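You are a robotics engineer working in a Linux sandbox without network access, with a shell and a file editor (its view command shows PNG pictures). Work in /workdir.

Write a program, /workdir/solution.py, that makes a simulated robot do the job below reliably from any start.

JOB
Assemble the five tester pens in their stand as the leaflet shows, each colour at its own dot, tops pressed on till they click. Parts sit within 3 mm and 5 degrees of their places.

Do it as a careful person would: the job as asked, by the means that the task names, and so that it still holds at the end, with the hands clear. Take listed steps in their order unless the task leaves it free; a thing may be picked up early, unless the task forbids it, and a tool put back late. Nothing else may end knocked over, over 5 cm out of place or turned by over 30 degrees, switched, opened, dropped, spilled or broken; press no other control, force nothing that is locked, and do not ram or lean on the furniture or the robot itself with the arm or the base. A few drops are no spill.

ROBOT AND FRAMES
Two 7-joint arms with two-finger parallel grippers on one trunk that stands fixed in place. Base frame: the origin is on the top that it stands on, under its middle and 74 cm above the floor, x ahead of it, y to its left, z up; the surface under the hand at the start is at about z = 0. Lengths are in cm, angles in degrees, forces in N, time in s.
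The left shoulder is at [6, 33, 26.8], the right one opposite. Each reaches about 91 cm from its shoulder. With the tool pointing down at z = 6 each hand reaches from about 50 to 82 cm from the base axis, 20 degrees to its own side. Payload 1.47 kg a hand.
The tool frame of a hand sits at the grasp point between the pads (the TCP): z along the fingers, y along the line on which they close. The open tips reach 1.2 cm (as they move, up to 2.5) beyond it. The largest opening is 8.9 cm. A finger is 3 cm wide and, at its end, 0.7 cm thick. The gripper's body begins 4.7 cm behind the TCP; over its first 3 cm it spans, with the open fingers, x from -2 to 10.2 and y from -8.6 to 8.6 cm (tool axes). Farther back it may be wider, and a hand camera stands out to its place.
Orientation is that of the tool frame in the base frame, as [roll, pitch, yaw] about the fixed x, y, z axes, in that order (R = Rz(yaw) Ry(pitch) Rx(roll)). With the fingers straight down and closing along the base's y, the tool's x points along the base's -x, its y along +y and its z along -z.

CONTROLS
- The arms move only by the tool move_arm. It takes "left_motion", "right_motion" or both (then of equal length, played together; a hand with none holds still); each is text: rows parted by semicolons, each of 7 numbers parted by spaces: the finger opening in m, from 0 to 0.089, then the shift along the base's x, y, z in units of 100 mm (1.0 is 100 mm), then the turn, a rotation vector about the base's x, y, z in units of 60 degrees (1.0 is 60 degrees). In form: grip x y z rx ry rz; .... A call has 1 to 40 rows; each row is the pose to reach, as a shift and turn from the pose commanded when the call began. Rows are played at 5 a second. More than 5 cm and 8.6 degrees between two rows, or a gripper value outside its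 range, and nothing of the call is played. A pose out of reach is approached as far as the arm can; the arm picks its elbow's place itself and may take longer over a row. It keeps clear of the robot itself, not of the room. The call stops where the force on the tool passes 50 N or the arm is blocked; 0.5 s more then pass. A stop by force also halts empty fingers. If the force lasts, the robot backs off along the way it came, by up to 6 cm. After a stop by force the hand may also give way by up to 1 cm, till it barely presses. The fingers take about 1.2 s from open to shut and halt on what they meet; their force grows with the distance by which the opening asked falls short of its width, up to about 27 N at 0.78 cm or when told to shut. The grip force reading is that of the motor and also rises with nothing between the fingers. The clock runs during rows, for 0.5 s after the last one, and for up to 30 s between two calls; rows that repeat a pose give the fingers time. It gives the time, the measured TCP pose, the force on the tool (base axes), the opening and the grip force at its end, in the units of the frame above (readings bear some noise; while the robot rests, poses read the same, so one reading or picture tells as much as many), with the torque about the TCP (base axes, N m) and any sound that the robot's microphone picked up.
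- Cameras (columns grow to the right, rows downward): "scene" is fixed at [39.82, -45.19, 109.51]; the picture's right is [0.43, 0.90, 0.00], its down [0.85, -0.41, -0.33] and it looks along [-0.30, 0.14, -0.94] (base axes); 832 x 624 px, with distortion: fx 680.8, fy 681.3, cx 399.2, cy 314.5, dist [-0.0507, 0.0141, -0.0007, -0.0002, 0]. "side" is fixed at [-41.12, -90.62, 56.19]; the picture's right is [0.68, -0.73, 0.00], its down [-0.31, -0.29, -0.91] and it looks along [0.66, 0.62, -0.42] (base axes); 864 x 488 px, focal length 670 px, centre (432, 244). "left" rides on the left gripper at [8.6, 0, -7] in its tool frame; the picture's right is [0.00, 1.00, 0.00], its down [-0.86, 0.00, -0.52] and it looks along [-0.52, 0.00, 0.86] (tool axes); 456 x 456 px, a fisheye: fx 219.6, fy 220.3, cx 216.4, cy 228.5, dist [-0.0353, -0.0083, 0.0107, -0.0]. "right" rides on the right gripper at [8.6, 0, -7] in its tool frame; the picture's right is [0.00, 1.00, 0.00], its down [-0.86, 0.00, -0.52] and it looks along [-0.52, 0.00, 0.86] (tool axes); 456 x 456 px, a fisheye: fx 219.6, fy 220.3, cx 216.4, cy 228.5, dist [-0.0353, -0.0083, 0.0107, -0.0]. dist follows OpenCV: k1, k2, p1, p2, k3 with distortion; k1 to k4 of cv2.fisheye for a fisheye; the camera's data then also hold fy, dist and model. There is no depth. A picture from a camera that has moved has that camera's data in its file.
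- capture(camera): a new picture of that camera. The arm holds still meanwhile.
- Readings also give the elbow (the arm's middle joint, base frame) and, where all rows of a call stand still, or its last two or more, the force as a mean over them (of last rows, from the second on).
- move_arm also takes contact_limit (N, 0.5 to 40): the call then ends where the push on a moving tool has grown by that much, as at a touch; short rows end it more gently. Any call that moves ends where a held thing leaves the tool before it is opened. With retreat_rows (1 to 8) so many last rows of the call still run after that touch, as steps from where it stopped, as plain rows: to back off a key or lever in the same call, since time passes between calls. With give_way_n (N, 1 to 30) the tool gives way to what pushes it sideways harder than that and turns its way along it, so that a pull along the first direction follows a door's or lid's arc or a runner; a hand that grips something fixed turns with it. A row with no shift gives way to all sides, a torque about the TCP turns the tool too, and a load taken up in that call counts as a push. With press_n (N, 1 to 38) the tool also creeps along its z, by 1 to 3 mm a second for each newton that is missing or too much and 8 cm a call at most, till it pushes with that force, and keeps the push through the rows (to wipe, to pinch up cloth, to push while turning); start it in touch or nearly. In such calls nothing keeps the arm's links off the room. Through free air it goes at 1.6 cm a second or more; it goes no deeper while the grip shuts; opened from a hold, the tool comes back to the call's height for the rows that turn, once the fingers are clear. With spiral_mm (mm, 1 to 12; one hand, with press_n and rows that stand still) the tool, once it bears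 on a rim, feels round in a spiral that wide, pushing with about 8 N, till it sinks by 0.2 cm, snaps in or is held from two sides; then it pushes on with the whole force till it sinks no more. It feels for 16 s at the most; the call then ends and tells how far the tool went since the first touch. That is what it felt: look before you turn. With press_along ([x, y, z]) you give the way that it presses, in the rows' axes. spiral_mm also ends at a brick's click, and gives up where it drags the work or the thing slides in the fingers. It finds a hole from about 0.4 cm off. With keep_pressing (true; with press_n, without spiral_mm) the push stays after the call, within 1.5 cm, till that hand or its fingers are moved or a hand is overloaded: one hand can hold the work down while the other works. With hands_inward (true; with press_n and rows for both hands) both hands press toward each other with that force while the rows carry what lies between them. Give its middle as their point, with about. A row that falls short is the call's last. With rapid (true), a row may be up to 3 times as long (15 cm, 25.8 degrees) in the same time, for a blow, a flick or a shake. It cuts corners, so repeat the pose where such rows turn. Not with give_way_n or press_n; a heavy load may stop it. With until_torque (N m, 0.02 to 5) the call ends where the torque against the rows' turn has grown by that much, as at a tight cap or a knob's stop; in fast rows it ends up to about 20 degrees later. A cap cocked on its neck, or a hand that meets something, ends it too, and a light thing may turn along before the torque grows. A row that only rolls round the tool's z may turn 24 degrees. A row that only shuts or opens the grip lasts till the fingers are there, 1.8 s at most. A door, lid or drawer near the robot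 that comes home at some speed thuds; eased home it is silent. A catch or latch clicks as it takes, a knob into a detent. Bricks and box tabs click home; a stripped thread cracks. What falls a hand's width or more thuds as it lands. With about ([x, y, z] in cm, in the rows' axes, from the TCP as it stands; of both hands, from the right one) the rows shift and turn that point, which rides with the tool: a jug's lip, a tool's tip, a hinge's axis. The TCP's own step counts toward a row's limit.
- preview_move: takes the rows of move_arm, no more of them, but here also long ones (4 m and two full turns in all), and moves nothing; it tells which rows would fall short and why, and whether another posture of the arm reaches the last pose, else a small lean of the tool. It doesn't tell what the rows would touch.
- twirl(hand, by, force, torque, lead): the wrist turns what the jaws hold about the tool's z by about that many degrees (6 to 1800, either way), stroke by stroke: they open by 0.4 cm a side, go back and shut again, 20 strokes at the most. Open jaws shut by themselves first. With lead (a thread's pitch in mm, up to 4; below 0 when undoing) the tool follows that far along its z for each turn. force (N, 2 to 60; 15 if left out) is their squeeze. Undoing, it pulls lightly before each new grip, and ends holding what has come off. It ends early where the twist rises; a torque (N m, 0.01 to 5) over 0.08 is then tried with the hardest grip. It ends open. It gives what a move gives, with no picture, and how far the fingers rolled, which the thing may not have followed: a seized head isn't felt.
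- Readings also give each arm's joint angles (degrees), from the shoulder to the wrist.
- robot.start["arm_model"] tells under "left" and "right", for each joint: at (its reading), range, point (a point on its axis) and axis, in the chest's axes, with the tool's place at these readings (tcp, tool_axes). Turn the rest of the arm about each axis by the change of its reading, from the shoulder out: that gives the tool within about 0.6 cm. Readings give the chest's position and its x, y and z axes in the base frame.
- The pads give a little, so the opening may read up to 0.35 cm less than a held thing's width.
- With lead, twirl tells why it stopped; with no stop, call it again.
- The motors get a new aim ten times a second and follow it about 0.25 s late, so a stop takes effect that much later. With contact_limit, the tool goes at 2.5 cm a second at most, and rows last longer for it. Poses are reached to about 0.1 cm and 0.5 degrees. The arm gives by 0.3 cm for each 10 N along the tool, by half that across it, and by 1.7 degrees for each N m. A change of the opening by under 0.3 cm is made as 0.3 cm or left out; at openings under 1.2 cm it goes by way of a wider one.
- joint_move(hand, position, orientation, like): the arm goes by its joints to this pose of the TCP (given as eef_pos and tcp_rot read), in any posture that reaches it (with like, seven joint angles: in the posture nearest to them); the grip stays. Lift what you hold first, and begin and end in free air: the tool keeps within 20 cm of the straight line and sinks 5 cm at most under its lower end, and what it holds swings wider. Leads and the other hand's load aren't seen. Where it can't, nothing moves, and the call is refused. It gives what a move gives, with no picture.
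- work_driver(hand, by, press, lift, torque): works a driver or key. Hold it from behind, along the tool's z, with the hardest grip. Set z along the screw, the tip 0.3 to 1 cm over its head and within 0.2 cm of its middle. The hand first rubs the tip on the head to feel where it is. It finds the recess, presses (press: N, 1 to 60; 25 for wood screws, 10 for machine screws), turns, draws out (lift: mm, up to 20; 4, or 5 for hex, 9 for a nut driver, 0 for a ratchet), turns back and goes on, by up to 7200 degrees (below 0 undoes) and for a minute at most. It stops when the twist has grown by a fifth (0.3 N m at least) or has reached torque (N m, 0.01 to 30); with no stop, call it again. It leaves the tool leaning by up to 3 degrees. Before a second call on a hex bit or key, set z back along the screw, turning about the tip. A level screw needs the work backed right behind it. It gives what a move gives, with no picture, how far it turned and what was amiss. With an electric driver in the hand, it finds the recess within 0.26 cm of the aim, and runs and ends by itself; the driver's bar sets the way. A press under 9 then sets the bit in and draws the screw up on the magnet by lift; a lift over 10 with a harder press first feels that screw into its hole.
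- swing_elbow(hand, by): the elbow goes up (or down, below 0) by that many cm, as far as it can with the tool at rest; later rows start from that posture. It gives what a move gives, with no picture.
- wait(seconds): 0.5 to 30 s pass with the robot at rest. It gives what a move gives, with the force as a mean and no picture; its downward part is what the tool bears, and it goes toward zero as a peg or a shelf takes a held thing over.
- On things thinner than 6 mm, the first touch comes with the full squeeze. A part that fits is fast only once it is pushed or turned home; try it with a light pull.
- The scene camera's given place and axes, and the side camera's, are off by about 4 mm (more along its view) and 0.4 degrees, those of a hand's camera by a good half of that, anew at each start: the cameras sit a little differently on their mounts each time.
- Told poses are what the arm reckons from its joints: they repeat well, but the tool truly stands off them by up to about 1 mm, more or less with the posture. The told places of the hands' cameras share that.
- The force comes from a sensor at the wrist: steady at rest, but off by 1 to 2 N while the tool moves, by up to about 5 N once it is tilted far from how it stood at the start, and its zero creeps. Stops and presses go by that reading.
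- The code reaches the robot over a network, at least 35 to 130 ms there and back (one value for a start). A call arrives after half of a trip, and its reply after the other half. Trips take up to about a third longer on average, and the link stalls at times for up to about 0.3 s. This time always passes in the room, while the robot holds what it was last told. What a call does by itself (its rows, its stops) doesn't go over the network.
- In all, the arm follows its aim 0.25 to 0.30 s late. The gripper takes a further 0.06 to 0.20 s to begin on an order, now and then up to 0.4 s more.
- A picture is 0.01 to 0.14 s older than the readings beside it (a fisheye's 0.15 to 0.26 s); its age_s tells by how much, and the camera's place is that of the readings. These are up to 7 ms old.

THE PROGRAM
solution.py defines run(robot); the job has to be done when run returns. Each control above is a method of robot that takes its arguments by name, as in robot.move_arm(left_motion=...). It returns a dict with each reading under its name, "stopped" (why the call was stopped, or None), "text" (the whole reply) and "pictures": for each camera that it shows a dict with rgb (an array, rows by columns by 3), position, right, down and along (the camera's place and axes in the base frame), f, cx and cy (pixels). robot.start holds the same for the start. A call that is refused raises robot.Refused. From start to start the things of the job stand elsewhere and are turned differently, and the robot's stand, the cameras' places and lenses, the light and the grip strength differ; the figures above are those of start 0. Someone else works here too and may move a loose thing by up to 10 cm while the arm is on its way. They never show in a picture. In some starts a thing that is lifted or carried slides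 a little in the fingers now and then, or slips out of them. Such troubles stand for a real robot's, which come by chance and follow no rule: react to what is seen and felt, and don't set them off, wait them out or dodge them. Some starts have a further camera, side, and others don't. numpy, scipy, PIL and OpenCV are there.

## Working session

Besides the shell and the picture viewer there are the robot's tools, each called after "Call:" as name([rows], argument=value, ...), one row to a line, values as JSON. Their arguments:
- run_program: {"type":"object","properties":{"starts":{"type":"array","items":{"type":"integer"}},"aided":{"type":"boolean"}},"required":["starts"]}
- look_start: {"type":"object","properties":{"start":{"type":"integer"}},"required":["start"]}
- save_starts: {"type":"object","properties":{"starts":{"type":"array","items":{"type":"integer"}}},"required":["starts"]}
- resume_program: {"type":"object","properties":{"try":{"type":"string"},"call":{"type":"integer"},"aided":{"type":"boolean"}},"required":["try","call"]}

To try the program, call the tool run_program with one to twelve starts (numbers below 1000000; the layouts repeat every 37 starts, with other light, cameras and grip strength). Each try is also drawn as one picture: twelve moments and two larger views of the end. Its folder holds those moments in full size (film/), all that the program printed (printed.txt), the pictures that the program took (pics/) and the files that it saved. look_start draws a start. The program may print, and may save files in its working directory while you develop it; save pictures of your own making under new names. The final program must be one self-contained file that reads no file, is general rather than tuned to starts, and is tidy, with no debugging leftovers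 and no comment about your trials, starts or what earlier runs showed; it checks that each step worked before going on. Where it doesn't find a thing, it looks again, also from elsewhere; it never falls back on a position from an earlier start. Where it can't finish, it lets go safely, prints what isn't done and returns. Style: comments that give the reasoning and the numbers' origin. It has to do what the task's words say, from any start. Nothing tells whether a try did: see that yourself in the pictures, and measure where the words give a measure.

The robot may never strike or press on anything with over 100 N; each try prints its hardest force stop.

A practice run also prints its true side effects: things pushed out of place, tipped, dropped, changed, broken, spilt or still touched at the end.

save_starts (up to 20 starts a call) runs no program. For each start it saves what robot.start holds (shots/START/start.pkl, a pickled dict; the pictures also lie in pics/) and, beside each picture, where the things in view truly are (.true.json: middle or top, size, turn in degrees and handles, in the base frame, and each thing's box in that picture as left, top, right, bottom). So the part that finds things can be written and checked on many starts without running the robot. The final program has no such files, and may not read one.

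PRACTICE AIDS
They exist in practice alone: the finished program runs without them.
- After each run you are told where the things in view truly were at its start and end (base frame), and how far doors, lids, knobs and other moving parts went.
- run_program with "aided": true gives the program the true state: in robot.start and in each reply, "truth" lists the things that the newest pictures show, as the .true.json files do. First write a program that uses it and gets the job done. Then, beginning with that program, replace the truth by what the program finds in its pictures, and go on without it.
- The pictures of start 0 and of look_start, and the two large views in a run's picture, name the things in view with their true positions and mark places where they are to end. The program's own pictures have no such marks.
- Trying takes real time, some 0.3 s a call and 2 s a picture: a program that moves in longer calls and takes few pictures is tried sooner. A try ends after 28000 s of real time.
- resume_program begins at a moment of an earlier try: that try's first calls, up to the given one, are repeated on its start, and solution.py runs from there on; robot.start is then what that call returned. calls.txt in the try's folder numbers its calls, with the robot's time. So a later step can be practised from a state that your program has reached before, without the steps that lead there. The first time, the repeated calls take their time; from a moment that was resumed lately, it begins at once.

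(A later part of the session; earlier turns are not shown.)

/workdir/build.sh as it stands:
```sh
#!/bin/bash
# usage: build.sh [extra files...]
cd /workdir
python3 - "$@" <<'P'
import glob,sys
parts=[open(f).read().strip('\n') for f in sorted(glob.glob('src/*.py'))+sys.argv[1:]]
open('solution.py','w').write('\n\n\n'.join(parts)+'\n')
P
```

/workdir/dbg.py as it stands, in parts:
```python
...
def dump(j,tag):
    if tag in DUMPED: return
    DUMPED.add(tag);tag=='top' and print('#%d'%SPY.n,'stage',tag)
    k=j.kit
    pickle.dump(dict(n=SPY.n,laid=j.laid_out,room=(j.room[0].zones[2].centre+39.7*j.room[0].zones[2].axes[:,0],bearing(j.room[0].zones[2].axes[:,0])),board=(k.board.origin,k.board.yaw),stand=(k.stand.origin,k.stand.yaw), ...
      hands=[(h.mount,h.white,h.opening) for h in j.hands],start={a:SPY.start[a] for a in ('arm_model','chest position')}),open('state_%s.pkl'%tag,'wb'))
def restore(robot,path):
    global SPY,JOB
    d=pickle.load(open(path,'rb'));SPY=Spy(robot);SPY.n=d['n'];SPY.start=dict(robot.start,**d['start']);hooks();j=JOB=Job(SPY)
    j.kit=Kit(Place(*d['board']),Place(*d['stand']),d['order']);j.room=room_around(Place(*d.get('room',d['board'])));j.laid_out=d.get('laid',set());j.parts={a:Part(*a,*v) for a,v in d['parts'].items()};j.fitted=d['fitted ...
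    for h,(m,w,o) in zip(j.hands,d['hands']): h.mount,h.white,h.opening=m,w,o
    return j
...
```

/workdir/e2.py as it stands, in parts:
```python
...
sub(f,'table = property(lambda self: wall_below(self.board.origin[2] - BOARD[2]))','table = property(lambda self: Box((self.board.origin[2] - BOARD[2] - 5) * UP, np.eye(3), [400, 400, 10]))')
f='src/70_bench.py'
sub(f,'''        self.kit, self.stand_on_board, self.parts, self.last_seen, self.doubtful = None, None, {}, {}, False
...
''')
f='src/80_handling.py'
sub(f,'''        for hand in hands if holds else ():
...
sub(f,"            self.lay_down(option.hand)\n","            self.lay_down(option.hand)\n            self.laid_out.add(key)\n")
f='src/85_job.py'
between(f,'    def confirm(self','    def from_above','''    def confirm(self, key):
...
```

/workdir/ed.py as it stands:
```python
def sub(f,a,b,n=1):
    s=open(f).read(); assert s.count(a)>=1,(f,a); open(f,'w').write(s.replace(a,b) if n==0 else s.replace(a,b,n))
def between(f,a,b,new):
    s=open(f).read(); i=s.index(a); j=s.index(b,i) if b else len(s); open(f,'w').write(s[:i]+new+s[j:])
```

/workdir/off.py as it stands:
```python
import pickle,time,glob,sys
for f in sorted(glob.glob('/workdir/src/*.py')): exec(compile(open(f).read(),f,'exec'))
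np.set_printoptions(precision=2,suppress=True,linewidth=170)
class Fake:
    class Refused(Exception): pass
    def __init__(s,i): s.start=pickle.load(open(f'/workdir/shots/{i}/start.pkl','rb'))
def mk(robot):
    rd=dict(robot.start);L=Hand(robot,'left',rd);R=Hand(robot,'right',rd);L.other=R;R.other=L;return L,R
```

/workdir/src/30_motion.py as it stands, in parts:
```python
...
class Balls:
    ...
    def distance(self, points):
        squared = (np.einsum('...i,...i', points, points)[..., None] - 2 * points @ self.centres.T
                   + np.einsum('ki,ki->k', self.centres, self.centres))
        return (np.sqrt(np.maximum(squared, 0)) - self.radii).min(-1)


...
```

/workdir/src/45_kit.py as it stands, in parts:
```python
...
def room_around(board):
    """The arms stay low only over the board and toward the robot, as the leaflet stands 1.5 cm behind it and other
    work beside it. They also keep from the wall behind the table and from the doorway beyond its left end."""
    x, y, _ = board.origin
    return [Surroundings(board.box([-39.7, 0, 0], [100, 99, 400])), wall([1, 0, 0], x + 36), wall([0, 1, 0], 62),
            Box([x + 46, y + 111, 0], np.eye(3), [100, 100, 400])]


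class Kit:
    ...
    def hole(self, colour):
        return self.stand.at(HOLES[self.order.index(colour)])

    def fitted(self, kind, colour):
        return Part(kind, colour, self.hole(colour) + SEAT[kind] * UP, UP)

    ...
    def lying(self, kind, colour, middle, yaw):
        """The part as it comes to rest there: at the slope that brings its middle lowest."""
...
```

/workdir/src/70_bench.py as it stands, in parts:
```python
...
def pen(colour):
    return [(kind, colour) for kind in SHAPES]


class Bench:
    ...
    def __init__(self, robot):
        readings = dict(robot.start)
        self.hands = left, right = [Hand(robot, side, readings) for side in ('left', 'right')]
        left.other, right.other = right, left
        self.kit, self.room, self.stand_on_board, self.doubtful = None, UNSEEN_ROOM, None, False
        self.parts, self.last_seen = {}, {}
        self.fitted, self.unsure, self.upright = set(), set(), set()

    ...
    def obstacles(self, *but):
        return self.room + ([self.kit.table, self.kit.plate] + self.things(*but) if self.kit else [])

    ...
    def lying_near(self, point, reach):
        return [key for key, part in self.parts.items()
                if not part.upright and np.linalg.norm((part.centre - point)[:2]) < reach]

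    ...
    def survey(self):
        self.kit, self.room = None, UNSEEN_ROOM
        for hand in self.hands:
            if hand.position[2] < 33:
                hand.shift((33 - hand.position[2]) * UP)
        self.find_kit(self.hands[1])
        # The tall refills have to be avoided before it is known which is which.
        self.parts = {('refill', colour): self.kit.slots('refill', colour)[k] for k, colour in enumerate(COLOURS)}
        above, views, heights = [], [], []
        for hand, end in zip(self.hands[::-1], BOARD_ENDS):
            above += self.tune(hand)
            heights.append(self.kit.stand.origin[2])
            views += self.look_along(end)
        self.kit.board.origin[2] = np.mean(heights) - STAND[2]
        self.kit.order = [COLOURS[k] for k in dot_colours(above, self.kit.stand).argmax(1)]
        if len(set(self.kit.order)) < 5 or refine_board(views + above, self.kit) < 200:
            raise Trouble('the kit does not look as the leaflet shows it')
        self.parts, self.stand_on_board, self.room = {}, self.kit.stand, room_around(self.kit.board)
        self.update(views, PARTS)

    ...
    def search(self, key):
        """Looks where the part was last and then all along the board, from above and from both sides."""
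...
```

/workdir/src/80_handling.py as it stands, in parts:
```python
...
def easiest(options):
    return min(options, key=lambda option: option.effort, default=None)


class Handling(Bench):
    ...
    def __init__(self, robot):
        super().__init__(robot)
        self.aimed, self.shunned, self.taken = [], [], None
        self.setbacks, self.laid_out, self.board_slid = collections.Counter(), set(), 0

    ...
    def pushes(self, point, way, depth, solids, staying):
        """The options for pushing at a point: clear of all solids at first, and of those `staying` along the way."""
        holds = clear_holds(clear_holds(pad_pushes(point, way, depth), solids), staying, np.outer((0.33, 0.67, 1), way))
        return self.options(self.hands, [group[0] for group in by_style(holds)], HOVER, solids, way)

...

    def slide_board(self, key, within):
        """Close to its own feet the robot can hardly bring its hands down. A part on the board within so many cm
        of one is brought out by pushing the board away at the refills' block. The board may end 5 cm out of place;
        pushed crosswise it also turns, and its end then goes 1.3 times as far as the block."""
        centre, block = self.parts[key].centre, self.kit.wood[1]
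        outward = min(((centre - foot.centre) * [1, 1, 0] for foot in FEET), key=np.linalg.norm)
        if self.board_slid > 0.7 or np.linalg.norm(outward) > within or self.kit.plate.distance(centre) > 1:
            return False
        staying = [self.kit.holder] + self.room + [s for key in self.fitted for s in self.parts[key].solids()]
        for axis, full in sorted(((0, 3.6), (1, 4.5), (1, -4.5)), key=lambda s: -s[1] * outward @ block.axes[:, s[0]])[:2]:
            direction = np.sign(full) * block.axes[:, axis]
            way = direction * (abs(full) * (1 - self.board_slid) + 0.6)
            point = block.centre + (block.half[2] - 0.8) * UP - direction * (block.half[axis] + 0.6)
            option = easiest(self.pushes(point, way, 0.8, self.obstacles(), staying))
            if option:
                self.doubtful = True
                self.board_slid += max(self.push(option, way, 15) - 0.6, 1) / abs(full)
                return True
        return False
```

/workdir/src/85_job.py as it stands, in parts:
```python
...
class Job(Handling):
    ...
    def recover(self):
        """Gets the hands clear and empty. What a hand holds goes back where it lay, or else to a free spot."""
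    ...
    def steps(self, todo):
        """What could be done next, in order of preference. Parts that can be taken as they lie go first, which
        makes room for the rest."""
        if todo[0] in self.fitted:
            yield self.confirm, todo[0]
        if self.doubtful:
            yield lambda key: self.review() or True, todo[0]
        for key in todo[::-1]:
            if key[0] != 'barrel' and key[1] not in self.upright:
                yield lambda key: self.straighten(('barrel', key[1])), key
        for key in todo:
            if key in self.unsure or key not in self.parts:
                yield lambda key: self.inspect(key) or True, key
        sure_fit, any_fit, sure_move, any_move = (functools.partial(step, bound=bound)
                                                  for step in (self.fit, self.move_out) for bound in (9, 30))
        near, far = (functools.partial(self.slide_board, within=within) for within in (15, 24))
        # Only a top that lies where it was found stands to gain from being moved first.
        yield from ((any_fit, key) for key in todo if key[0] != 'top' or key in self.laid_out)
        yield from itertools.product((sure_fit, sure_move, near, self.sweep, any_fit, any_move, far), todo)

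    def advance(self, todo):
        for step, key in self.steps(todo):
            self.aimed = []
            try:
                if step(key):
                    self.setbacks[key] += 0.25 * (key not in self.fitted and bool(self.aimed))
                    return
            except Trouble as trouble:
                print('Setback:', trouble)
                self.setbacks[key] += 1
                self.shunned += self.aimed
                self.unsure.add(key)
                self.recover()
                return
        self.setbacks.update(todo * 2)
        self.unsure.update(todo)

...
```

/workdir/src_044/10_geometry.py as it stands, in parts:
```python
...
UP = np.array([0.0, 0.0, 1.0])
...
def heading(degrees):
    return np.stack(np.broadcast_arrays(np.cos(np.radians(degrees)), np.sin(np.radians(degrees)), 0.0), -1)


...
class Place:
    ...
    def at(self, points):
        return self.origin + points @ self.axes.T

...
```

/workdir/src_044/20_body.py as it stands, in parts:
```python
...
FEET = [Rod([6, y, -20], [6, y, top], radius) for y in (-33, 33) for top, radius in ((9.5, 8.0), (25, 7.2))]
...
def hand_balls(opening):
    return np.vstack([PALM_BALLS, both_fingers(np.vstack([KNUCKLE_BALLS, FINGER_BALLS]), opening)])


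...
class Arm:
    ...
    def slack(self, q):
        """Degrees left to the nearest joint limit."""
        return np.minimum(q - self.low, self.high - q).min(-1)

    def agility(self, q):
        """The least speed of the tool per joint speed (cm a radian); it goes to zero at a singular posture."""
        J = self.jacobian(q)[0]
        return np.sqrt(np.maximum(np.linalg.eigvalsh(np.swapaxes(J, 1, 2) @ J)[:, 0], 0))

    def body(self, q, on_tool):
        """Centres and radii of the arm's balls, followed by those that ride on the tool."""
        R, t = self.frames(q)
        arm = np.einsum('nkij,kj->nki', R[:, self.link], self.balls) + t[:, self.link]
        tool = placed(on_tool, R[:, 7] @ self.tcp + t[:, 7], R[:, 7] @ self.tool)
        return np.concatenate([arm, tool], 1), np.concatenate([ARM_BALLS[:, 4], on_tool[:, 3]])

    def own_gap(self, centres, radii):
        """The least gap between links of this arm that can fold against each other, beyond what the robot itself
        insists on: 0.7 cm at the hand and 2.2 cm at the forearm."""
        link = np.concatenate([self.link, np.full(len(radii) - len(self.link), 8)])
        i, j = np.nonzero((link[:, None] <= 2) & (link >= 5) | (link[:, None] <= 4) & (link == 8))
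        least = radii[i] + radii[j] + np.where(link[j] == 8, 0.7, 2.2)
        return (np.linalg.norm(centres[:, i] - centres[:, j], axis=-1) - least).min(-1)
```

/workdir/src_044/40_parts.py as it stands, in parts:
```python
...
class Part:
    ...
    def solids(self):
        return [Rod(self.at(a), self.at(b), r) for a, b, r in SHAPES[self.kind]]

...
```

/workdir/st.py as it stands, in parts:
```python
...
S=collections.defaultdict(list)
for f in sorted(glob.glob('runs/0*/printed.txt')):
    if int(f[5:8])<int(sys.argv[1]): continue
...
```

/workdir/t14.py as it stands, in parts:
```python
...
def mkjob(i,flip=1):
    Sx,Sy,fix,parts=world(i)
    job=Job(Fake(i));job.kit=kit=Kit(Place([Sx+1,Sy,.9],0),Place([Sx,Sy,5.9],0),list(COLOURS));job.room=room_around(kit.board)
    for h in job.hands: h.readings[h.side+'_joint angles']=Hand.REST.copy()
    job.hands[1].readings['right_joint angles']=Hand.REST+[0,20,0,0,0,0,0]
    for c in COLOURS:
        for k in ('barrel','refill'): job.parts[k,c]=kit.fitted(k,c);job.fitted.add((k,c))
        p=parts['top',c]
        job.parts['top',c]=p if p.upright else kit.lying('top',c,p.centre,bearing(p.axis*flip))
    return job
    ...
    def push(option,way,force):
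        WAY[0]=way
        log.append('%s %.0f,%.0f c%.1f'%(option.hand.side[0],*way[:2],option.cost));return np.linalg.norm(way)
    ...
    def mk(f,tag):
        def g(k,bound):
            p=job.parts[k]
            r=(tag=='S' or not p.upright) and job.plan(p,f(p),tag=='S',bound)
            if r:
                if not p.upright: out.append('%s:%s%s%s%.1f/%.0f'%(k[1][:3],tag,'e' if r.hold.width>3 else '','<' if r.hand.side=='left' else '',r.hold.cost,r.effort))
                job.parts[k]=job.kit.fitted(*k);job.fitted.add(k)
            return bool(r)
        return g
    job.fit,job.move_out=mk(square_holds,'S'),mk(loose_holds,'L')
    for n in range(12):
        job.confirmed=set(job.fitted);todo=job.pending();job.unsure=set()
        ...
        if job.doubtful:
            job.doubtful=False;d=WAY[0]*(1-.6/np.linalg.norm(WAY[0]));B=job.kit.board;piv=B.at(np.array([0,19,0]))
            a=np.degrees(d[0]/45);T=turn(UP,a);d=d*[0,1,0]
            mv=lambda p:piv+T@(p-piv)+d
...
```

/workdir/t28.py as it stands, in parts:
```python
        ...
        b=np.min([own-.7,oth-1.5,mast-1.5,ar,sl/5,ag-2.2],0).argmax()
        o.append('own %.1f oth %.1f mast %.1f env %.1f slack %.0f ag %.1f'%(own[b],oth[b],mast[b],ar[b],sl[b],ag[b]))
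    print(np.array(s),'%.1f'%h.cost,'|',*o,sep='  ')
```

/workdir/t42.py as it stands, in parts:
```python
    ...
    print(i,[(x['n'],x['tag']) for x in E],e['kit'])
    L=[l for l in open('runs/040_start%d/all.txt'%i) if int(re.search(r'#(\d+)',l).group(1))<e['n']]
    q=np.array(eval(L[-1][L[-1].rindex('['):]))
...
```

```bash
cd /workdir && cat > e3.py <<'P'
from ed import *
f='src/80_handling.py'
between(f,'    def slide_board','','''    def slide_board(self, key, within, pushes):
        """Close to its own feet the robot can hardly bring its hands down. A part on the board within so many cm
        of one is brought out by pushing the board away at the refills' block, unless that has been done so often.
        The board may end 5 cm out of place, so each push is kept short enough to leave it within 4.5 cm."""
        centre, block = self.parts[key].centre, self.kit.wood[1]
        outward = min(((centre - foot.centre) * [1, 1, 0] for foot in FEET), key=np.linalg.norm)
        if self.slides >= pushes or np.linalg.norm(outward) > within or self.kit.plate.distance(centre) > 1:
            return False
        staying = [self.kit.holder] + self.room + [solid for key in self.fitted for solid in self.parts[key].solids()]
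        moved = self.kit.board.origin - self.board_home
        for direction in sorted(heading(self.kit.board.yaw + np.array([0, 90, -90])), key=lambda d: -d @ outward)[:2]:
            far = np.sqrt(max(4.5 ** 2 - np.cross(moved, direction)[2] ** 2, 0)) - moved @ direction
            way = direction * (min(far, 4) + 0.6)
            point = block.centre + (block.half[2] - 0.8) * UP
            point -= direction * (np.abs(direction @ block.axes) @ block.half + 0.6)
            option = far > 1 and easiest(self.pushes(point, way, 0.8, self.obstacles(), staying))
            if option:
                self.doubtful, self.slides = True, self.slides + 1
                self.push(option, way, 15)
                return True
        return False
''')
sub(f,"self.setbacks, self.laid_out, self.board_slid =","self.setbacks, self.laid_out, self.slides =")
f='src/70_bench.py'
sub(f,"        self.parts, self.last_seen = {}, {}\n","        self.board_home, self.parts, self.last_seen = None, {}, {}\n")
sub(f,"        self.parts, self.stand_on_board, self.room = {}, self.kit.stand, room_around(self.kit.board)\n","        self.board_home, self.stand_on_board = self.kit.board.origin, self.kit.stand\n        self.room, self.parts = room_around(self.kit.board), {}\n")
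f='src/85_job.py'
between(f,"        near, far = (","    def advance",'''        near, far = (functools.partial(self.slide_board, within=cm, pushes=n) for cm, n in ((15, 1), (24, 3)))
        # Only a top that lies where it was found stands to gain from being moved first. A top makes its pen taller,
        # so it waits while another lies at the foot of that pen.
        awkward = [key for key in todo if key[0] == 'top' and key not in self.laid_out]
        ready = [key for key in todo if key[0] != 'top' or set(self.lying_near(self.kit.hole(key[1]), 7)) <= {key}]
        for step, keys in ((any_fit, [key for key in ready if key not in awkward]), (sure_fit, ready),
                           (sure_move, awkward), (near, awkward), (self.sweep, awkward), (any_fit, ready),
                           (any_move, awkward), (far, awkward), (any_fit, todo), (any_move, todo), (far, todo)):
            yield from ((step, key) for key in keys)

''')
sub(f,"                self.unsure.add(key)\n                self.recover()","                self.unsure.add(key)\n                self.laid_out.discard(key)\n                self.recover()")
sub('dbg.py',"slid=j.board_slid","slid=j.slides,home=j.board_home")
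sub('dbg.py',"j.board_slid=d.get('slid',0)","j.slides=int(d.get('slid',0));j.board_home=d.get('home',d['board'][0])")
f='t14.py'
sub(f,"job.room=room_around(kit.board)","job.room=room_around(kit.board);job.board_home=kit.board.origin")
sub(f,"piv=B.at(np.array([0,19,0]))\n            a=np.degrees(d[0]/45)","piv=B.at(np.array([0,48,0]));d=d*.88\n            a=np.degrees(d[0]/74)")
sub(f,"                job.parts[k]=job.kit.fitted(*k);job.fitted.add(k)\n","                if tag=='S': job.parts[k]=job.kit.fitted(*k);job.fitted.add(k)\n                else: job.laid_out.add(k);job.parts[k]=job.kit.lying(*k,job.kit.board.at(np.array([-13.5,30,0])),0)\n")
sub(f,"            p=job.parts[k]\n","            p=job.parts[k]\n            if k in job.laid_out and tag=='S': job.parts[k]=job.kit.fitted(*k);job.fitted.add(k);return True\n")
sub(f,"range(12)","range(20)")
P
python3 e3.py; export OMP_NUM_THREADS=1; (timeout 570 python3 t14.py 0 > o0.txt 2>&1 & timeout 570 python3 t14.py 1 > o1.txt 2>&1; wait); cat o0.txt o1.txt | sort -n
```

```text
0 red:Le2.3/3 [SLIDE gre r 5,0 c3.8] ora:L3.7/8 gre:Le<2.5/7 blu:Le3.5/7 [sweep bla l 0,-6 c5.0] bla:Le4.5/8 
1 red:L4.5/6 blu:L0.6/2 
2 red:Le<0.9/5 blu:L<4.7/8 [SLIDE bla r 0,5 c1.8] [sweep bla l 0,6 c3.1] bla:L<4.8/9 
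3 gre:Le<0.8/4 red:L2.8/4 blu:L3.2/6 bla:L3.0/4 
4 red:S<0.8/9 gre:Le1.7/4 blu:Le<1.7/4 
5 ora:Le4.9/8 gre:L<2.7/6 red:Le1.3/3 blu:Le5.4/7 bla:L1.3/3 
6 red:Le<1.2/4 blu:L4.2/6 bla:Le1.1/3 
7 [SLIDE ora l 5,0 c4.6] [sweep ora l 0,-6 c7.9] [sweep ora r 0,-6 c8.7] ora:Le5.4/8 [sweep red l 0,-4 c4.3] red:L0.3/1 blu:Le3.5/6 
8 red:S0.5/8 bla:L<3.9/8 [SLIDE ora l 5,0 c3.7] ora:L<5.1/9 
9 ora:L2.9/7 red:L0.6/2 blu:Le4.0/7 
10 red:L<1.6/5 blu:L<1.1/4 
11 red:S2.0/9 blu:L0.7/2 bla:L2.7/5 
12 bla:L3.2/6 [SLIDE ora l 5,0 c1.9] ora:L<4.5/8 [sweep red r 0,-5 c2.4] red:L3.5/4 blu:L0.9/3 
13 red:L<1.9/5 blu:L<2.4/5 ora:L<3.2/6 bla:L4.6/6 
14 bla:L1.7/3 [sweep red l -0,-6 c3.0] red:S<0.3/3 blu:Le<2.6/5 
15 gre:L<2.4/7 red:L3.7/5 bla:L4.1/6 blu:L3.9/5 
16 red:Le<1.1/5 [SLIDE blu l 5,0 c1.4] blu:Le<1.8/5 
17 red:S0.3/4 blu:Le2.0/6 ora:L2.8/7 [SLIDE gre r 5,0 c3.9] gre:Le<3.5/8 
18 red:Le1.2/3 blu:Le5.0/7 bla:L2.1/4 
19 red:L2.4/4 blu:Le1.0/4 [SLIDE bla l 5,0 c4.7] [sweep bla r 0,-6 c7.0] bla:Le2.5/7 
20 [sweep red r -0,-6 c2.8] red:L0.7/2 blu:Le1.0/2 
21 red:S0.5/4 gre:L<0.5/4 [sweep blu l -0,-6 c2.6] blu:L0.8/4 
22 red:Le0.6/3 blu:L<3.0/5 bla:Le<1.9/4 
23 red:L<1.2/5 blu:L<2.9/6 bla:Le<0.8/3 
24 bla:L<4.5/7 [sweep red l -0,-3 c3.2] red:L<0.5/3 blu:L<2.6/6 
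25 ora:L2.8/6 red:L3.1/6 [sweep bla r -0,-6 c5.1] [sweep bla r -0,-5 c3.2] bla:L0.3/1 
26 red:S0.8/3 ora:L1.7/5 
27 red:S0.4/4 bla:Le2.3/4 
28 [SLIDE gre r 0,5 c1.8] [sweep gre l 0,6 c3.8] gre:L<0.7/4 [sweep red l -0,-6 c1.9] red:L<1.4/5 blu:Le<0.7/5 
29 ora:Le1.9/3 red:L<3.6/6 blu:Le<2.2/5 bla:L2.2/4 
30 ora:Le5.6/9 red:L0.3/2 [sweep blu r -0,-6 c4.2] blu:L1.9/3 bla:L2.8/4 
31 red:Le<0.6/4 blu:L<1.5/4 
32 [SLIDE red l 5,0 c1.5] red:Le<4.4/9 [sweep blu r 0,-6 c2.7] [sweep blu r 0,-5 c3.0] blu:L1.6/4 bla:L<1.4/5 
33 red:S0.3/5 [SLIDE ora r 5,0 c2.7] gre:L3.7/8 [sweep ora r -0,6 c6.5] ora:Le3.2/6 [sweep blu r 0,-6 c2.3] [sweep blu r 0,-2 c1.9] bla:L1.4/3 blu:S0.6/5 
34 red:Le1.5/3 blu:L3.3/7 
35 ora:Le<1.9/5 red:Le<2.7/6 bla:L<0.3/3 
36 red:S1.7/5 ora:Le4.4/8 blu:Le3.3/5 bla:Le0.9/3 
```

```bash
cd /workdir && ./build.sh dbg.py && python3 -c "import ast;ast.parse(open('solution.py').read())" && python3 -m pyflakes solution.py 2>/dev/null | head
```

```text
(no output)
```

Call:
run_program(starts=[111,144,113,115], aided=true)

```text
start 111: the program ran to its end; ended at 1405 s after 807 calls; force stops 0; side effects: none; picture: runs/045_start111/film.png
truly, at the start (base frame, cm): black pen barrel middle [21.9, 7.4, 2.7], turned -90.0 degrees; bare black refill middle [25.5, -36.3, 6.6], turned -90.0 degrees; blue pen barrel middle [21.9, 20.0, 2.7], turned -90.0 degrees; bare blue refill middle [25.5, -48.8, 6.6], turned -90.0 degrees; red pen barrel middle [21.9, 11.6, 2.7], turned -90.0 degrees; bare red refill middle [25.5, -40.4, 6.6], turned -90.0 degrees; green pen barrel middle [21.9, 3.2, 2.7], turned -90.0 degrees; bare green refill middle [25.5, -32.1, 6.6], turned -90.0 degrees; orange pen barrel middle [21.9, 15.8, 2.7], turned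 -90.0 degrees; bare orange refill middle [25.5, -44.6, 6.6], turned -90.0 degrees; black pen top middle [22.9, -38.9, 1.5], turned 17.0 degrees; blue pen top middle [23.0, -47.9, 1.5], turned -16.0 degrees; red pen top middle [26.1, -54.4, 0.8], turned -112.0 degrees; green pen top middle [18.4, -26.7, 1.5], turned 93.0 degrees; orange pen top middle [21.0, -28.6, 1.5], turned 160.0 degrees; tester pen leaflet middle [48.6, -21.7, 13.3], turned -87.0 degrees
truly, at the end (base frame, cm): black pen barrel middle [23.2, -5.9, 7.4], turned 162.0 degrees; bare black refill middle [23.3, -5.9, 6.9], turned -75.0 degrees; blue pen barrel middle [23.6, -10.0, 7.4], turned 118.0 degrees; bare blue refill middle [23.6, -10.0, 6.9], turned -28.0 degrees; red pen barrel middle [23.8, -14.4, 7.4], turned 119.0 degrees; bare red refill middle [23.9, -14.4, 6.9], turned -50.0 degrees; green pen barrel middle [23.9, -18.5, 7.4], turned 126.0 degrees; bare green refill middle [24.0, -18.6, 6.9], turned -66.0 degrees; orange pen barrel middle [24.2, -22.7, 7.4], turned 145.0 degrees; bare orange refill middle [24.2, -22.7, 6.9], turned -1.0 degrees; black pen top middle [23.3, -5.9, 14.3], turned 76.0 degrees; blue pen top middle [23.6, -10.0, 14.3], turned 116.0 degrees; red pen top middle [23.8, -14.4, 14.3], turned 92.0 degrees; green pen top middle [23.9, -18.5, 14.3], turned -97.0 degrees; orange pen top middle [24.2, -22.7, 14.3], turned -101.0 degrees
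  #166 seat barrel blue 3 [-0.05 -0.09 -0.36] true [-0.24 -0.18 -0.15]
  #166 seat barrel red 3 [-0.01  0.01 -0.33] true [-0.11  0.02 -0.15]
  #166 seat barrel orange 3 None true [-0.05 -0.08 -0.15]
#366 stage top
#388 take top red r [  8. -10.] c0.6/1 op 2.1 [-0.07 -0.01 -0.14] tilt 105
  grip 1.23
#404 take top red r [30.   2.5 -1. ] c0.3/3 op 2.3 [ 0.04  0.05 -0.13] tilt 90
#426 take top blue r [0.  0.1] c4.7/8 op 4.4 [ 0.02  0.02 -0.13] tilt 90
#452 take top blue r [30.   2.5 -1. ] c0.3/2 op 2.3 [ 0.01 -0.02 -0.13] tilt 90
#489 push r [  5.  24. -90. -40.] [ 4.6  -0.02] f 15 c3.8 gone 4.4
  #523 review stand [ 22.93 -14.58   6.05] 2.6 board [ 24.   -14.55   0.98] 3.0
#601 push l [  5.  24. -90. -10.] [ 0.34 -6.39] f 4 c4.6 gone 6.4
  #604 WRONG top black [-0.33  0.03 -0.13] tilt 90
#618 push r [  5.5   0.  -90.    0.1] [ 0.34 -6.39] f 4 c9.5 gone 6.4
#623 take top orange r [  8. -40.] c4.5/9 op 2.1 [ 0.   -0.06 -0.13] tilt 90
  grip 1.23
#650 take top green l [ 8. 10.] c2.5/7 op 4.4 [ 0.01 -0.05 -0.13] tilt 90
  #653 other posture [ -43.  -67.  -25.  126. -139.    8.  -18.] [-146.  -45.    7.  131.  -55.  -69.  -46.]
#683 take top orange r [30.   2.5 -1. ] c0.3/6 op 2.3 [ 0.01 -0.01 -0.13] tilt 90
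#712 take top green r [22.   2.8 -1. ] c0.5/5 op 2.3 [-0.22 -0.01 -0.13] tilt 90
#745 take top black r [  7. -10.] c1.5/4 op 4.4 [-0.08 -0.07 -0.13] tilt 90
  grip 1.23
  #765 LEANS blue top [ 0.06  0.35 -0.15] tilt 0
#765 take top black r [22.   2.8 -1. ] c0.5/2 op 2.3 [-0.04 -0.04 -0.13] tilt 90
  #784 HELD off black top [-0.05 -0.05  0.07] tilt 93
  #791 feel ('top', 'black') 0.11* 0.77*
END missing [] n 807 cpu 93

start 144: the program ran to its end; ended at 1542 s after 898 calls; force stops 0; side effects: none; picture: runs/045_start144/film.png
truly, at the start (base frame, cm): black pen barrel middle [21.9, 2.4, 2.7], turned -90.0 degrees; bare black refill middle [25.5, -41.4, 6.6], turned -90.0 degrees; blue pen barrel middle [21.9, 15.0, 2.7], turned -90.0 degrees; bare blue refill middle [25.5, -53.8, 6.6], turned -90.0 degrees; red pen barrel middle [21.9, 6.6, 2.7], turned -90.0 degrees; bare red refill middle [25.5, -45.4, 6.6], turned -90.0 degrees; green pen barrel middle [21.9, -1.8, 2.7], turned -90.0 degrees; bare green refill middle [25.5, -37.2, 6.6], turned -90.0 degrees; orange pen barrel middle [21.9, 10.8, 2.7], turned -90.0 degrees; bare orange refill middle [25.5, -49.7, 6.6], turned -90.0 degrees; black pen top middle [20.9, -49.6, 1.5], turned 26.0 degrees; blue pen top middle [22.9, -51.1, 1.5], turned -2.0 degrees; red pen top middle [23.5, -61.8, 0.6], turned -107.0 degrees; green pen top middle [18.0, -33.3, 1.5], turned 46.0 degrees; orange pen top middle [14.6, -41.0, 1.5], turned -30.0 degrees; tester pen leaflet middle [45.5, -11.8, 13.3], turned -93.0 degrees
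truly, at the end (base frame, cm): black pen barrel middle [24.2, -11.1, 7.4], turned 132.0 degrees; bare black refill middle [24.2, -11.1, 6.9], turned -14.0 degrees; blue pen barrel middle [24.5, -15.3, 7.4], turned 165.0 degrees; bare blue refill middle [24.5, -15.3, 6.9], turned -71.0 degrees; red pen barrel middle [24.9, -19.5, 7.4], turned 162.0 degrees; bare red refill middle [24.9, -19.5, 6.9], turned -48.0 degrees; green pen barrel middle [25.2, -23.7, 7.4], turned 142.0 degrees; bare green refill middle [25.2, -23.7, 6.9], turned -49.0 degrees; orange pen barrel middle [25.6, -27.9, 7.4], turned 134.0 degrees; bare orange refill middle [25.6, -27.9, 6.9], turned -35.0 degrees; black pen top middle [24.2, -11.1, 14.3], turned 4.0 degrees; blue pen top middle [24.5, -15.3, 14.3], turned -11.0 degrees; red pen top middle [24.9, -19.5, 14.3], turned -64.0 degrees; green pen top middle [25.2, -23.7, 14.3], turned -77.0 degrees; orange pen top middle [25.6, -27.9, 14.3], turned -70.0 degrees
  #181 seat barrel green 3 [-0.04 -0.01 -0.3 ] true [-0.16  0.03 -0.05]
  #181 seat barrel orange 3 None true [-0.08  0.03 -0.05]
#377 stage top
#402 take top red r [30.   2.5 -1. ] c0.3/4 op 2.3 [-0.01 -0.04 -0.09] tilt 90
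#437 push r [  5.  24. -90. -40.] [4.6 0. ] f 15 c3.2 gone 4.4
  #470 review stand [ 22.94 -19.55   5.95] 3.1 board [ 23.96 -19.48   0.94] 3.1
#559 take top green r [  9. -10.] c4.1/9 op 3.6 [-0.    0.1  -0.09] tilt 90
  grip 1.25
#582 take top green r [30.   2.5 -1. ] c0.3/2 op 2.3 [ 0.   -0.02 -0.09] tilt 90
#617 push r [  5.  24. -90.  18.] [-0.35  6.39] f 4 c6.5 gone 6.3
#630 push r [ 8.5  0.  90.  -0.1] [ 0.35 -6.39] f 4 c2.9 gone 6.4
#638 take top blue r [  6. -10.] c2.4/4 op 4.4 [ 0.08  0.   -0.09] tilt 90
  #642 GLANCE blue top None [ 0.08  0.   -0.09] tilt 90
Setback: the blue top is not where it was
  #640 join r [25.79, -54.89, 11.64] F [-0.6, 0.4, -1.2] w 4.35 []
#646 take top black r [  6. -40.] c4.9/7 op 3.1 [-0.   -0.01 -0.09] tilt 90
  grip 1.25
#673 take top black r [38.   2.3 -1. ] c0.5/3 op 2.3 [ 0.03 -0.1  -0.09] tilt 90
  #682 REFUSED right 
#699 take top blue r [5.  0.1] c3.3/6 op 3.6 [ 0.   -0.04 -0.09] tilt 90
  grip 1.25
#717 take top blue r [ 0.   3.9 -1. ] c0.6/5 op 2.3 [ 0.   -0.04 -0.09] tilt 90
  #738 HELD off blue top [-0.02  0.04  0.03] tilt 93
#758 push r [  5.  24. -90. -25.] [2.93 0.16] f 15 c4.8 gone 2.8
  #779 other posture [ 57. -56. -10. 134. 123.   8. -71.] [ 21. -37. -13. 139. -65. -53. 117.]
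  #805 review stand [ 24.11 -19.5    5.95] 4.7 board [ 25.13 -19.43   0.94] 4.8
#826 take top orange r [10. 18.] c1.9/6 op 4.4 [ 0.06  0.03 -0.09] tilt 89
#852 take top orange r [30.   2.5 -1. ] c0.3/4 op 2.3 [ 0.03 -0.   -0.09] tilt 90
  #869 REFUSED right 
END missing [] n 898 cpu 118

start 113: the program ran to its end; ended at 1130 s after 687 calls; force stops 0; side effects: none; picture: runs/045_start113/film.png
truly, at the start (base frame, cm): black pen barrel middle [21.9, 27.4, 2.7], turned -90.0 degrees; bare black refill middle [25.5, -16.3, 6.6], turned -90.0 degrees; blue pen barrel middle [21.9, 40.0, 2.7], turned -90.0 degrees; bare blue refill middle [25.5, -28.8, 6.6], turned -90.0 degrees; red pen barrel middle [21.9, 31.6, 2.7], turned -90.0 degrees; bare red refill middle [25.5, -20.4, 6.6], turned -90.0 degrees; green pen barrel middle [21.9, 23.2, 2.7], turned -90.0 degrees; bare green refill middle [25.5, -12.1, 6.6], turned -90.0 degrees; orange pen barrel middle [21.9, 35.8, 2.7], turned -90.0 degrees; bare orange refill middle [25.5, -24.6, 6.6], turned -90.0 degrees; black pen top middle [14.5, -22.5, 1.5], turned -143.0 degrees; blue pen top middle [22.4, -24.1, 1.5], turned -42.0 degrees; red pen top middle [20.2, -30.8, 1.5], turned -5.0 degrees; green pen top middle [17.6, -12.1, 3.5], turned -90.0 degrees; orange pen top middle [17.6, -16.3, 3.5], turned -90.0 degrees; tester pen leaflet middle [44.4, 4.3, 13.3], turned -94.0 degrees
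truly, at the end (base frame, cm): black pen barrel middle [21.6, 17.4, 7.4], turned 112.0 degrees; bare black refill middle [21.6, 17.4, 6.9], turned -102.0 degrees; blue pen barrel middle [21.7, 13.1, 7.4], turned 118.0 degrees; bare blue refill middle [21.7, 13.1, 6.9], turned -95.0 degrees; red pen barrel middle [21.6, 8.9, 7.4], turned 114.0 degrees; bare red refill middle [21.6, 8.9, 6.9], turned -121.0 degrees; green pen barrel middle [21.8, 4.8, 7.4], turned 121.0 degrees; bare green refill middle [21.8, 4.9, 6.9], turned -115.0 degrees; orange pen barrel middle [21.8, 0.6, 7.4], turned 118.0 degrees; bare orange refill middle [21.8, 0.6, 6.9], turned -50.0 degrees; black pen top middle [21.6, 17.4, 14.3], turned -13.0 degrees; blue pen top middle [21.7, 13.1, 14.3], turned 102.0 degrees; red pen top middle [21.6, 8.9, 14.3], turned 79.0 degrees; green pen top middle [21.8, 4.8, 14.3], turned -92.0 degrees; orange pen top middle [21.8, 0.6, 14.3], turned 174.0 degrees
solution.py:952: RuntimeWarning: divide by zero encountered in divide
  if (abs(radius - DISC_RADIUS) < 0.12 and (contrast / ground).max() > 0.4
  #170 seat barrel orange 3 None true [ 0.19 -0.15 -0.04]
#368 stage top
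#425 take top red l [11.   0.1] c1.1/4 op 4.4 [ 0.05 -0.03 -0.08] tilt 90
#446 take top red r [38.   2.3 -1. ] c0.5/5 op 2.3 [ 0.07  0.02 -0.08] tilt 90
#478 take top blue l [ 6.  -0.1] c3.9/7 op 3.4 [ 0.12 -0.06 -0.08] tilt 90
  grip 1.24
#505 take top blue r [38.   2.3 -1. ] c0.5/5 op 2.3 [ 0.08 -0.01 -0.08] tilt 90
#542 push r [  8.5  14.  -90.  -18. ] [-0.01  4.6 ] f 15 c1.8 gone 4.3
  #572 review stand [20.94  8.99  5.94] 1.1 board [21.9   9.13  0.93] 1.1
  #598 LEANS red top [ 0.26  0.4  -0.04] tilt 3
#598 take top black l [  4. -10.] c3.6/7 op 2.0 [-0.07 -0.01 -0.08] tilt 90
  grip 1.24
#619 take top black l [22.   2.8 -1. ] c0.5/3 op 2.3 [ 0.14 -0.01 -0.08] tilt 90
  #661 seat top red 3 [0.35 0.4  0.11] true [ 0.26  0.4  -0.04]
  #661 straighten top red
  #678 straight red top [-0.14 -0.1  -0.04] tilt 0
END missing [] n 687 cpu 67

start 115: the program ran to its end; ended at 934 s after 565 calls; force stops 0; side effects: none; picture: runs/045_start115/film.png
truly, at the start (base frame, cm): black pen barrel middle [31.9, 27.4, 2.7], turned -90.0 degrees; bare black refill middle [35.5, -16.3, 6.6], turned -90.0 degrees; blue pen barrel middle [31.9, 40.0, 2.7], turned -90.0 degrees; bare blue refill middle [35.5, -28.8, 6.6], turned -90.0 degrees; red pen barrel middle [31.9, 31.6, 2.7], turned -90.0 degrees; bare red refill middle [35.5, -20.4, 6.6], turned -90.0 degrees; green pen barrel middle [31.9, 23.2, 2.7], turned -90.0 degrees; bare green refill middle [35.5, -12.1, 6.6], turned -90.0 degrees; orange pen barrel middle [31.9, 35.8, 2.7], turned -90.0 degrees; bare orange refill middle [35.5, -24.6, 6.6], turned -90.0 degrees; black pen top middle [27.6, -20.5, 3.5], turned -90.0 degrees; blue pen top middle [24.8, -22.8, 1.5], turned 5.0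 degrees; red pen top middle [31.2, -30.5, 1.5], turned -93.0 degrees; green pen top middle [25.4, -9.4, 1.5], turned -73.0 degrees; orange pen top middle [27.6, -16.3, 3.5], turned -90.0 degrees; pen tester stand middle [30.8, 5.5, 3.4], turned -90.0 degrees
truly, at the end (base frame, cm): black pen barrel middle [31.6, 13.9, 7.4], turned 158.0 degrees; bare black refill middle [31.5, 13.9, 6.9], turned -56.0 degrees; blue pen barrel middle [31.6, 9.7, 7.4], turned 155.0 degrees; bare blue refill middle [31.6, 9.7, 6.9], turned -19.0 degrees; red pen barrel middle [31.5, 5.5, 7.4], turned 160.0 degrees; bare red refill middle [31.5, 5.5, 6.9], turned -43.0 degrees; green pen barrel middle [31.7, 1.3, 7.4], turned 113.0 degrees; bare green refill middle [31.7, 1.3, 6.9], turned -79.0 degrees; orange pen barrel middle [31.6, -2.9, 7.4], turned 113.0 degrees; bare orange refill middle [31.6, -2.9, 6.9], turned -9.0 degrees; black pen top middle [31.6, 13.9, 14.3], turned -51.0 degrees; blue pen top middle [31.6, 9.7, 14.3], turned -167.0 degrees; red pen top middle [31.5, 5.5, 14.3], turned -161.0 degrees; green pen top middle [31.7, 1.3, 14.3], turned -167.0 degrees; orange pen top middle [31.6, -2.9, 14.3], turned -33.0 degrees
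  #180 seat barrel red 3 None true [-0.12  0.17 -0.  ]
  #180 seat barrel green 3 None true [-0.1   0.07 -0.  ]
  #180 seat barrel orange 3 None true [-0.09 -0.03 -0.  ]
#356 stage top
  #389 feel ('top', 'orange') -0.01* 0.68*
#420 take top red l [ 0.   3.9 -1. ] c1.4/8 op 2.3 [ 0.04  0.16 -0.06] tilt 90
#448 take top green l [ 3.  -0.1] c2.4/4 op 4.3 [-0.03  0.11 -0.06] tilt 90
#470 take top green l [22.   2.8 -1. ] c0.5/3 op 2.3 [-0.1   0.06 -0.06] tilt 90
  #489 HELD off green top [-0.01 -0.04  0.01] tilt 102
#498 take top blue l [ 0.  -0.1] c1.9/3 op 4.4 [-0.01  0.13 -0.06] tilt 90
#523 take top blue l [30.   2.5 -1. ] c0.3/2 op 2.3 [ 0.01  0.17 -0.06] tilt 90
END missing [] n 565 cpu 51
```

```bash
cd /workdir && cat > t47.py <<'P'
from off import *
import re
L,R=mk(Fake(0));H={'l':L,'r':R}
ok=[]
for d in sorted(glob.glob('runs/0[3-9]*_start*')):
    try: A=open(d+'/all.txt').read().split('\n');P=open(d+'/printed.txt').read()
    except: continue
    oth={int(m[0]):np.array(m[1].split(),float) for m in re.findall(r'#(\d+) other posture \[(.*?)\]',P)}
    prev={}
    for l in A:
        m=re.match(r'\s*#(\d+) (\w+) (\w)',l)
        if not m: continue
        n=int(m[1])
        if m[2]=='join':
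            h=H[m[3]];q=np.array(eval(l[l.rindex('['):]))
            if n in oth: g=oth[n];print(d[5:],n,'OTHER',m[3],prev.get(m[3]),g,q.round(),'ag %.1f'%h.arm.agility(g)[0],'sl %.0f'%h.arm.slack(g),'own %.1f'%h.arm.own_gap(*h.arm.body(g,hand_balls(4)))[0])
            else: ok.append((h.arm.agility(q)[0],q[5]))
        if m[2] in('join','move'):
            try: prev[m[3]]=np.array(eval(l[l.rindex('['):])).round()
            except: pass
        if 'REFUSED' in l and int(d[5:8])>=45: print(d[5:],l[:330])
ok=np.array(ok);print(len(ok),np.histogram(ok[:,0],[0,2,3,3.5,4,4.5,5,6,7,99])[0]);print(np.histogram(np.abs(ok[:,1]),[0,5,10,15,20,30,99])[0])
P
python3 t47.py
```

```text
038_start12 444 OTHER l [  56.  -12.    2.  135.    1.   57. -122.] [ 71.   2. -11. 112.   2.  60. -58.] [ 54.   2.   7. 112.   1.  60. -57.] ag 8.9 sl 69 own 17.3
039_start1 507 OTHER r [ 14. -45.   0. 105.   0.  40.  -0.] [ 25. -49. -16. 121.  28.   2. -15.] [ 12. -46.  -9. 117.  59.   9. -38.] ag 6.7 sl 60 own 15.8
039_start1 531 OTHER r [  32.  -69.  -51.  159.  116.  -16. -135.] [  29.  -77.  -45.  151.  121.   21. -123.] [   2.  -57.  -34.  155.  118.   48. -103.] ag 5.2 sl 30 own 8.6
039_start12 403 OTHER l [69. 56. 10. 51. -9. 74. 74.] [ 65.  30.   3.  77. -15.  74.  40.] [ 66.  40.   6.  69. -13.  73.  52.] ag 6.4 sl 80 own 21.4
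039_start3 58 OTHER l [ 48.  -5.  -2. 135.  -7.  67.  73.] [ 33.   0.   9. 131.  -0.  69.  -3.] [ 46.   0.  -4. 131.  -0.  69.  -3.] ag 10.5 sl 50 own 13.9
039_start3 82 OTHER l [  13.   -5.   22.  141.  -31.   60. -124.] [  -9.   -0.   28.  135.   10.   75. -166.] [   7.   -1.   12.  135.   10.   74. -166.] ag 9.9 sl 9 own 12.8
039_start3 89 OTHER l [   7.   -0.   12.  134.   10.   75. -166.] [  35.    1.   14.  133.  -37.   60. -119.] [  20.    1.   29.  133.  -37.   60. -119.] ag 10.0 sl 48 own 13.5
045_start111 653 OTHER r [ -37.  -40.  -14.  143. -146.  -19.    9.] [ -43.  -67.  -25.  126. -139.    8.  -18.] [-146.  -45.    7.  131.  -55.  -69.  -46.] ag 5.5 sl 36 own 14.9
045_start144 779 OTHER r [  49.  -27.   -1.  130.   69.   37. -104.] [ 57. -56. -10. 134. 123.   8. -71.] [ 21. -37. -13. 139. -65. -53. 117.] ag 4.0 sl 47 own 13.3
3001 [   0    2    8   24   32   46  108  262 2519]
[  14   13    9   15   73 2771]
```

```bash
cd /workdir && sed -i 's/else: ok.append((h.arm.agility(q)\[0\],q\[5\]))/else: ok.append((h.arm.agility(q)[0],q[5],q[4],q[1]))/' t47.py && cat >> t47.py <<'P'
s=ok[np.abs(ok[:,1])<16];print(' | '.join('%.1f %.0f %.0f'%tuple(r[:3]) for r in s[np.argsort(np.abs(s[:,2]))]))
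s=ok[ok[:,0]<4];print(' | '.join('%.1f %.0f %.0f %.0f'%tuple(r) for r in s[np.argsort(s[:,0])]))
print((ok[:,1]<-16).sum())
P
python3 t47.py | tail -3; grep -h REFUSED runs/045*/all.txt | cut -c1-400
```

```text
3.6 12 1 | 7.0 11 -8 | 8.1 9 -11 | 8.7 13 -12 | 6.4 1 -13 | 6.2 9 -14 | 7.5 9 -15 | 7.9 14 16 | 5.8 -12 19 | 4.3 7 -19 | 7.5 9 20 | 4.2 -4 -22 | 4.9 -4 24 | 5.9 -7 -26 | 5.8 -8 30 | 5.9 0 -32 | 7.0 2 32 | 5.6 7 32 | 7.3 10 -34 | 5.8 0 42 | 5.5 4 -43 | 4.0 -16 -54 | 3.6 3 -67 | 3.7 15 -97 | 4.0 14 -115 | 4.0 15 -120 | 3.5 2 124 | 3.6 -2 -127 | 3.8 -4 -129 | 4.8 4 -130 | 4.7 8 130 | 4.4 -6 -131 | 4.2 5 132 | 4.3 4 -133 | 4.2 -3 -136 | 5.0 6 -139 | 4.6 -9 -154 | 4.6 -16 165
2.7 68 49 -2 | 2.9 70 50 -5 | 3.1 73 49 -4 | 3.2 62 27 60 | 3.2 61 -5 58 | 3.3 -36 -91 -29 | 3.3 61 4 58 | 3.4 -17 58 -55 | 3.5 87 6 57 | 3.5 2 124 -47 | 3.5 -20 138 -30 | 3.5 74 -6 57 | 3.6 12 1 8 | 3.6 78 47 1 | 3.6 -2 -127 -41 | 3.6 3 -67 -42 | 3.6 -35 62 -25 | 3.7 60 -31 60 | 3.7 15 -97 36 | 3.7 77 36 -3 | 3.7 -28 55 -60 | 3.7 72 2 57 | 3.7 73 -8 56 | 3.8 -16 116 -69 | 3.8 -4 -129 -45 | 3.8 -28 56 -54 | 3.8 133 -23 54 | 3.9 17 -52 2 | 3.9 69 42 -3 | 3.9 68 -28 13 | 4.0 71 -13 58 | 4.0 -16 -54 -43 | 4.0 14 -115 -55 | 4.0 53 -15 -6
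163
#682 REFUSED [ -33.  -58.  -15.  135. -132.    0.    3.] it found no way there; nothing moved
#869 REFUSED [-53. -51.  15. 148. 106.  30.   5.] it found no way there; nothing moved
```

```bash
cd /workdir && cat > t48.py <<'P'
import re,glob,sys
for d in sorted(glob.glob('runs/%s_start*'%sys.argv[1])):
    A=open(d+'/all.txt').read().split('\n');out=[]
    for a,b in zip(A,A[1:]):
        if ' join ' in a and (' join ' not in b and 'REFUSED' not in b or int(re.search(r'#(\d+)',b)[1])>int(re.search(r'#(\d+)',a)[1])+1):
            q=eval(a[a.rindex('['):])
            if q[5]<10: out.append('%s %s q6 %d'%(a.split()[0],' '.join(b[:b.rindex('[')].split()[-2:]),q[5]))
    print(d,*out,sep='\n  ')
P
python3 t48.py 045; sed -n '/#650 /,/#657 /p' runs/045_start111/all.txt | cut -c1-170;  sed -n '/#776 /,/#783 /p' runs/045_start144/all.txt | cut -c1-170; grep -n "^ *\(65[2-4]\)\b" runs/045_start111/calls.txt | cut -c1-100
```

```text
runs/045_start111
  #434 reach lower q6 -52
  #630 reach lower q6 -51
  #637 reach set_down q6 -47
  #645 <genexpr> travel q6 -37
  #648 set_opening visit q6 -44
runs/045_start113
runs/045_start115
runs/045_start144
  #563 reach lower q6 -47
  #653 reach lower q6 -46
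  #660 reach set_down q6 -62
  #665 <genexpr> travel q6 -52
  #668 <genexpr> travel q6 -53
  #671 <genexpr> travel q6 -48
  #674 reach lower q6 -63
  #788 <genexpr> travel q6 -49
  #834 reach lower q6 -58
  #841 reach set_down q6 -61
  #858 reach lower q6 -49
652:652 1139.3 s joint_move
653:653 1142.3 s joint_move
654:654 1143.7 s joint_move
```

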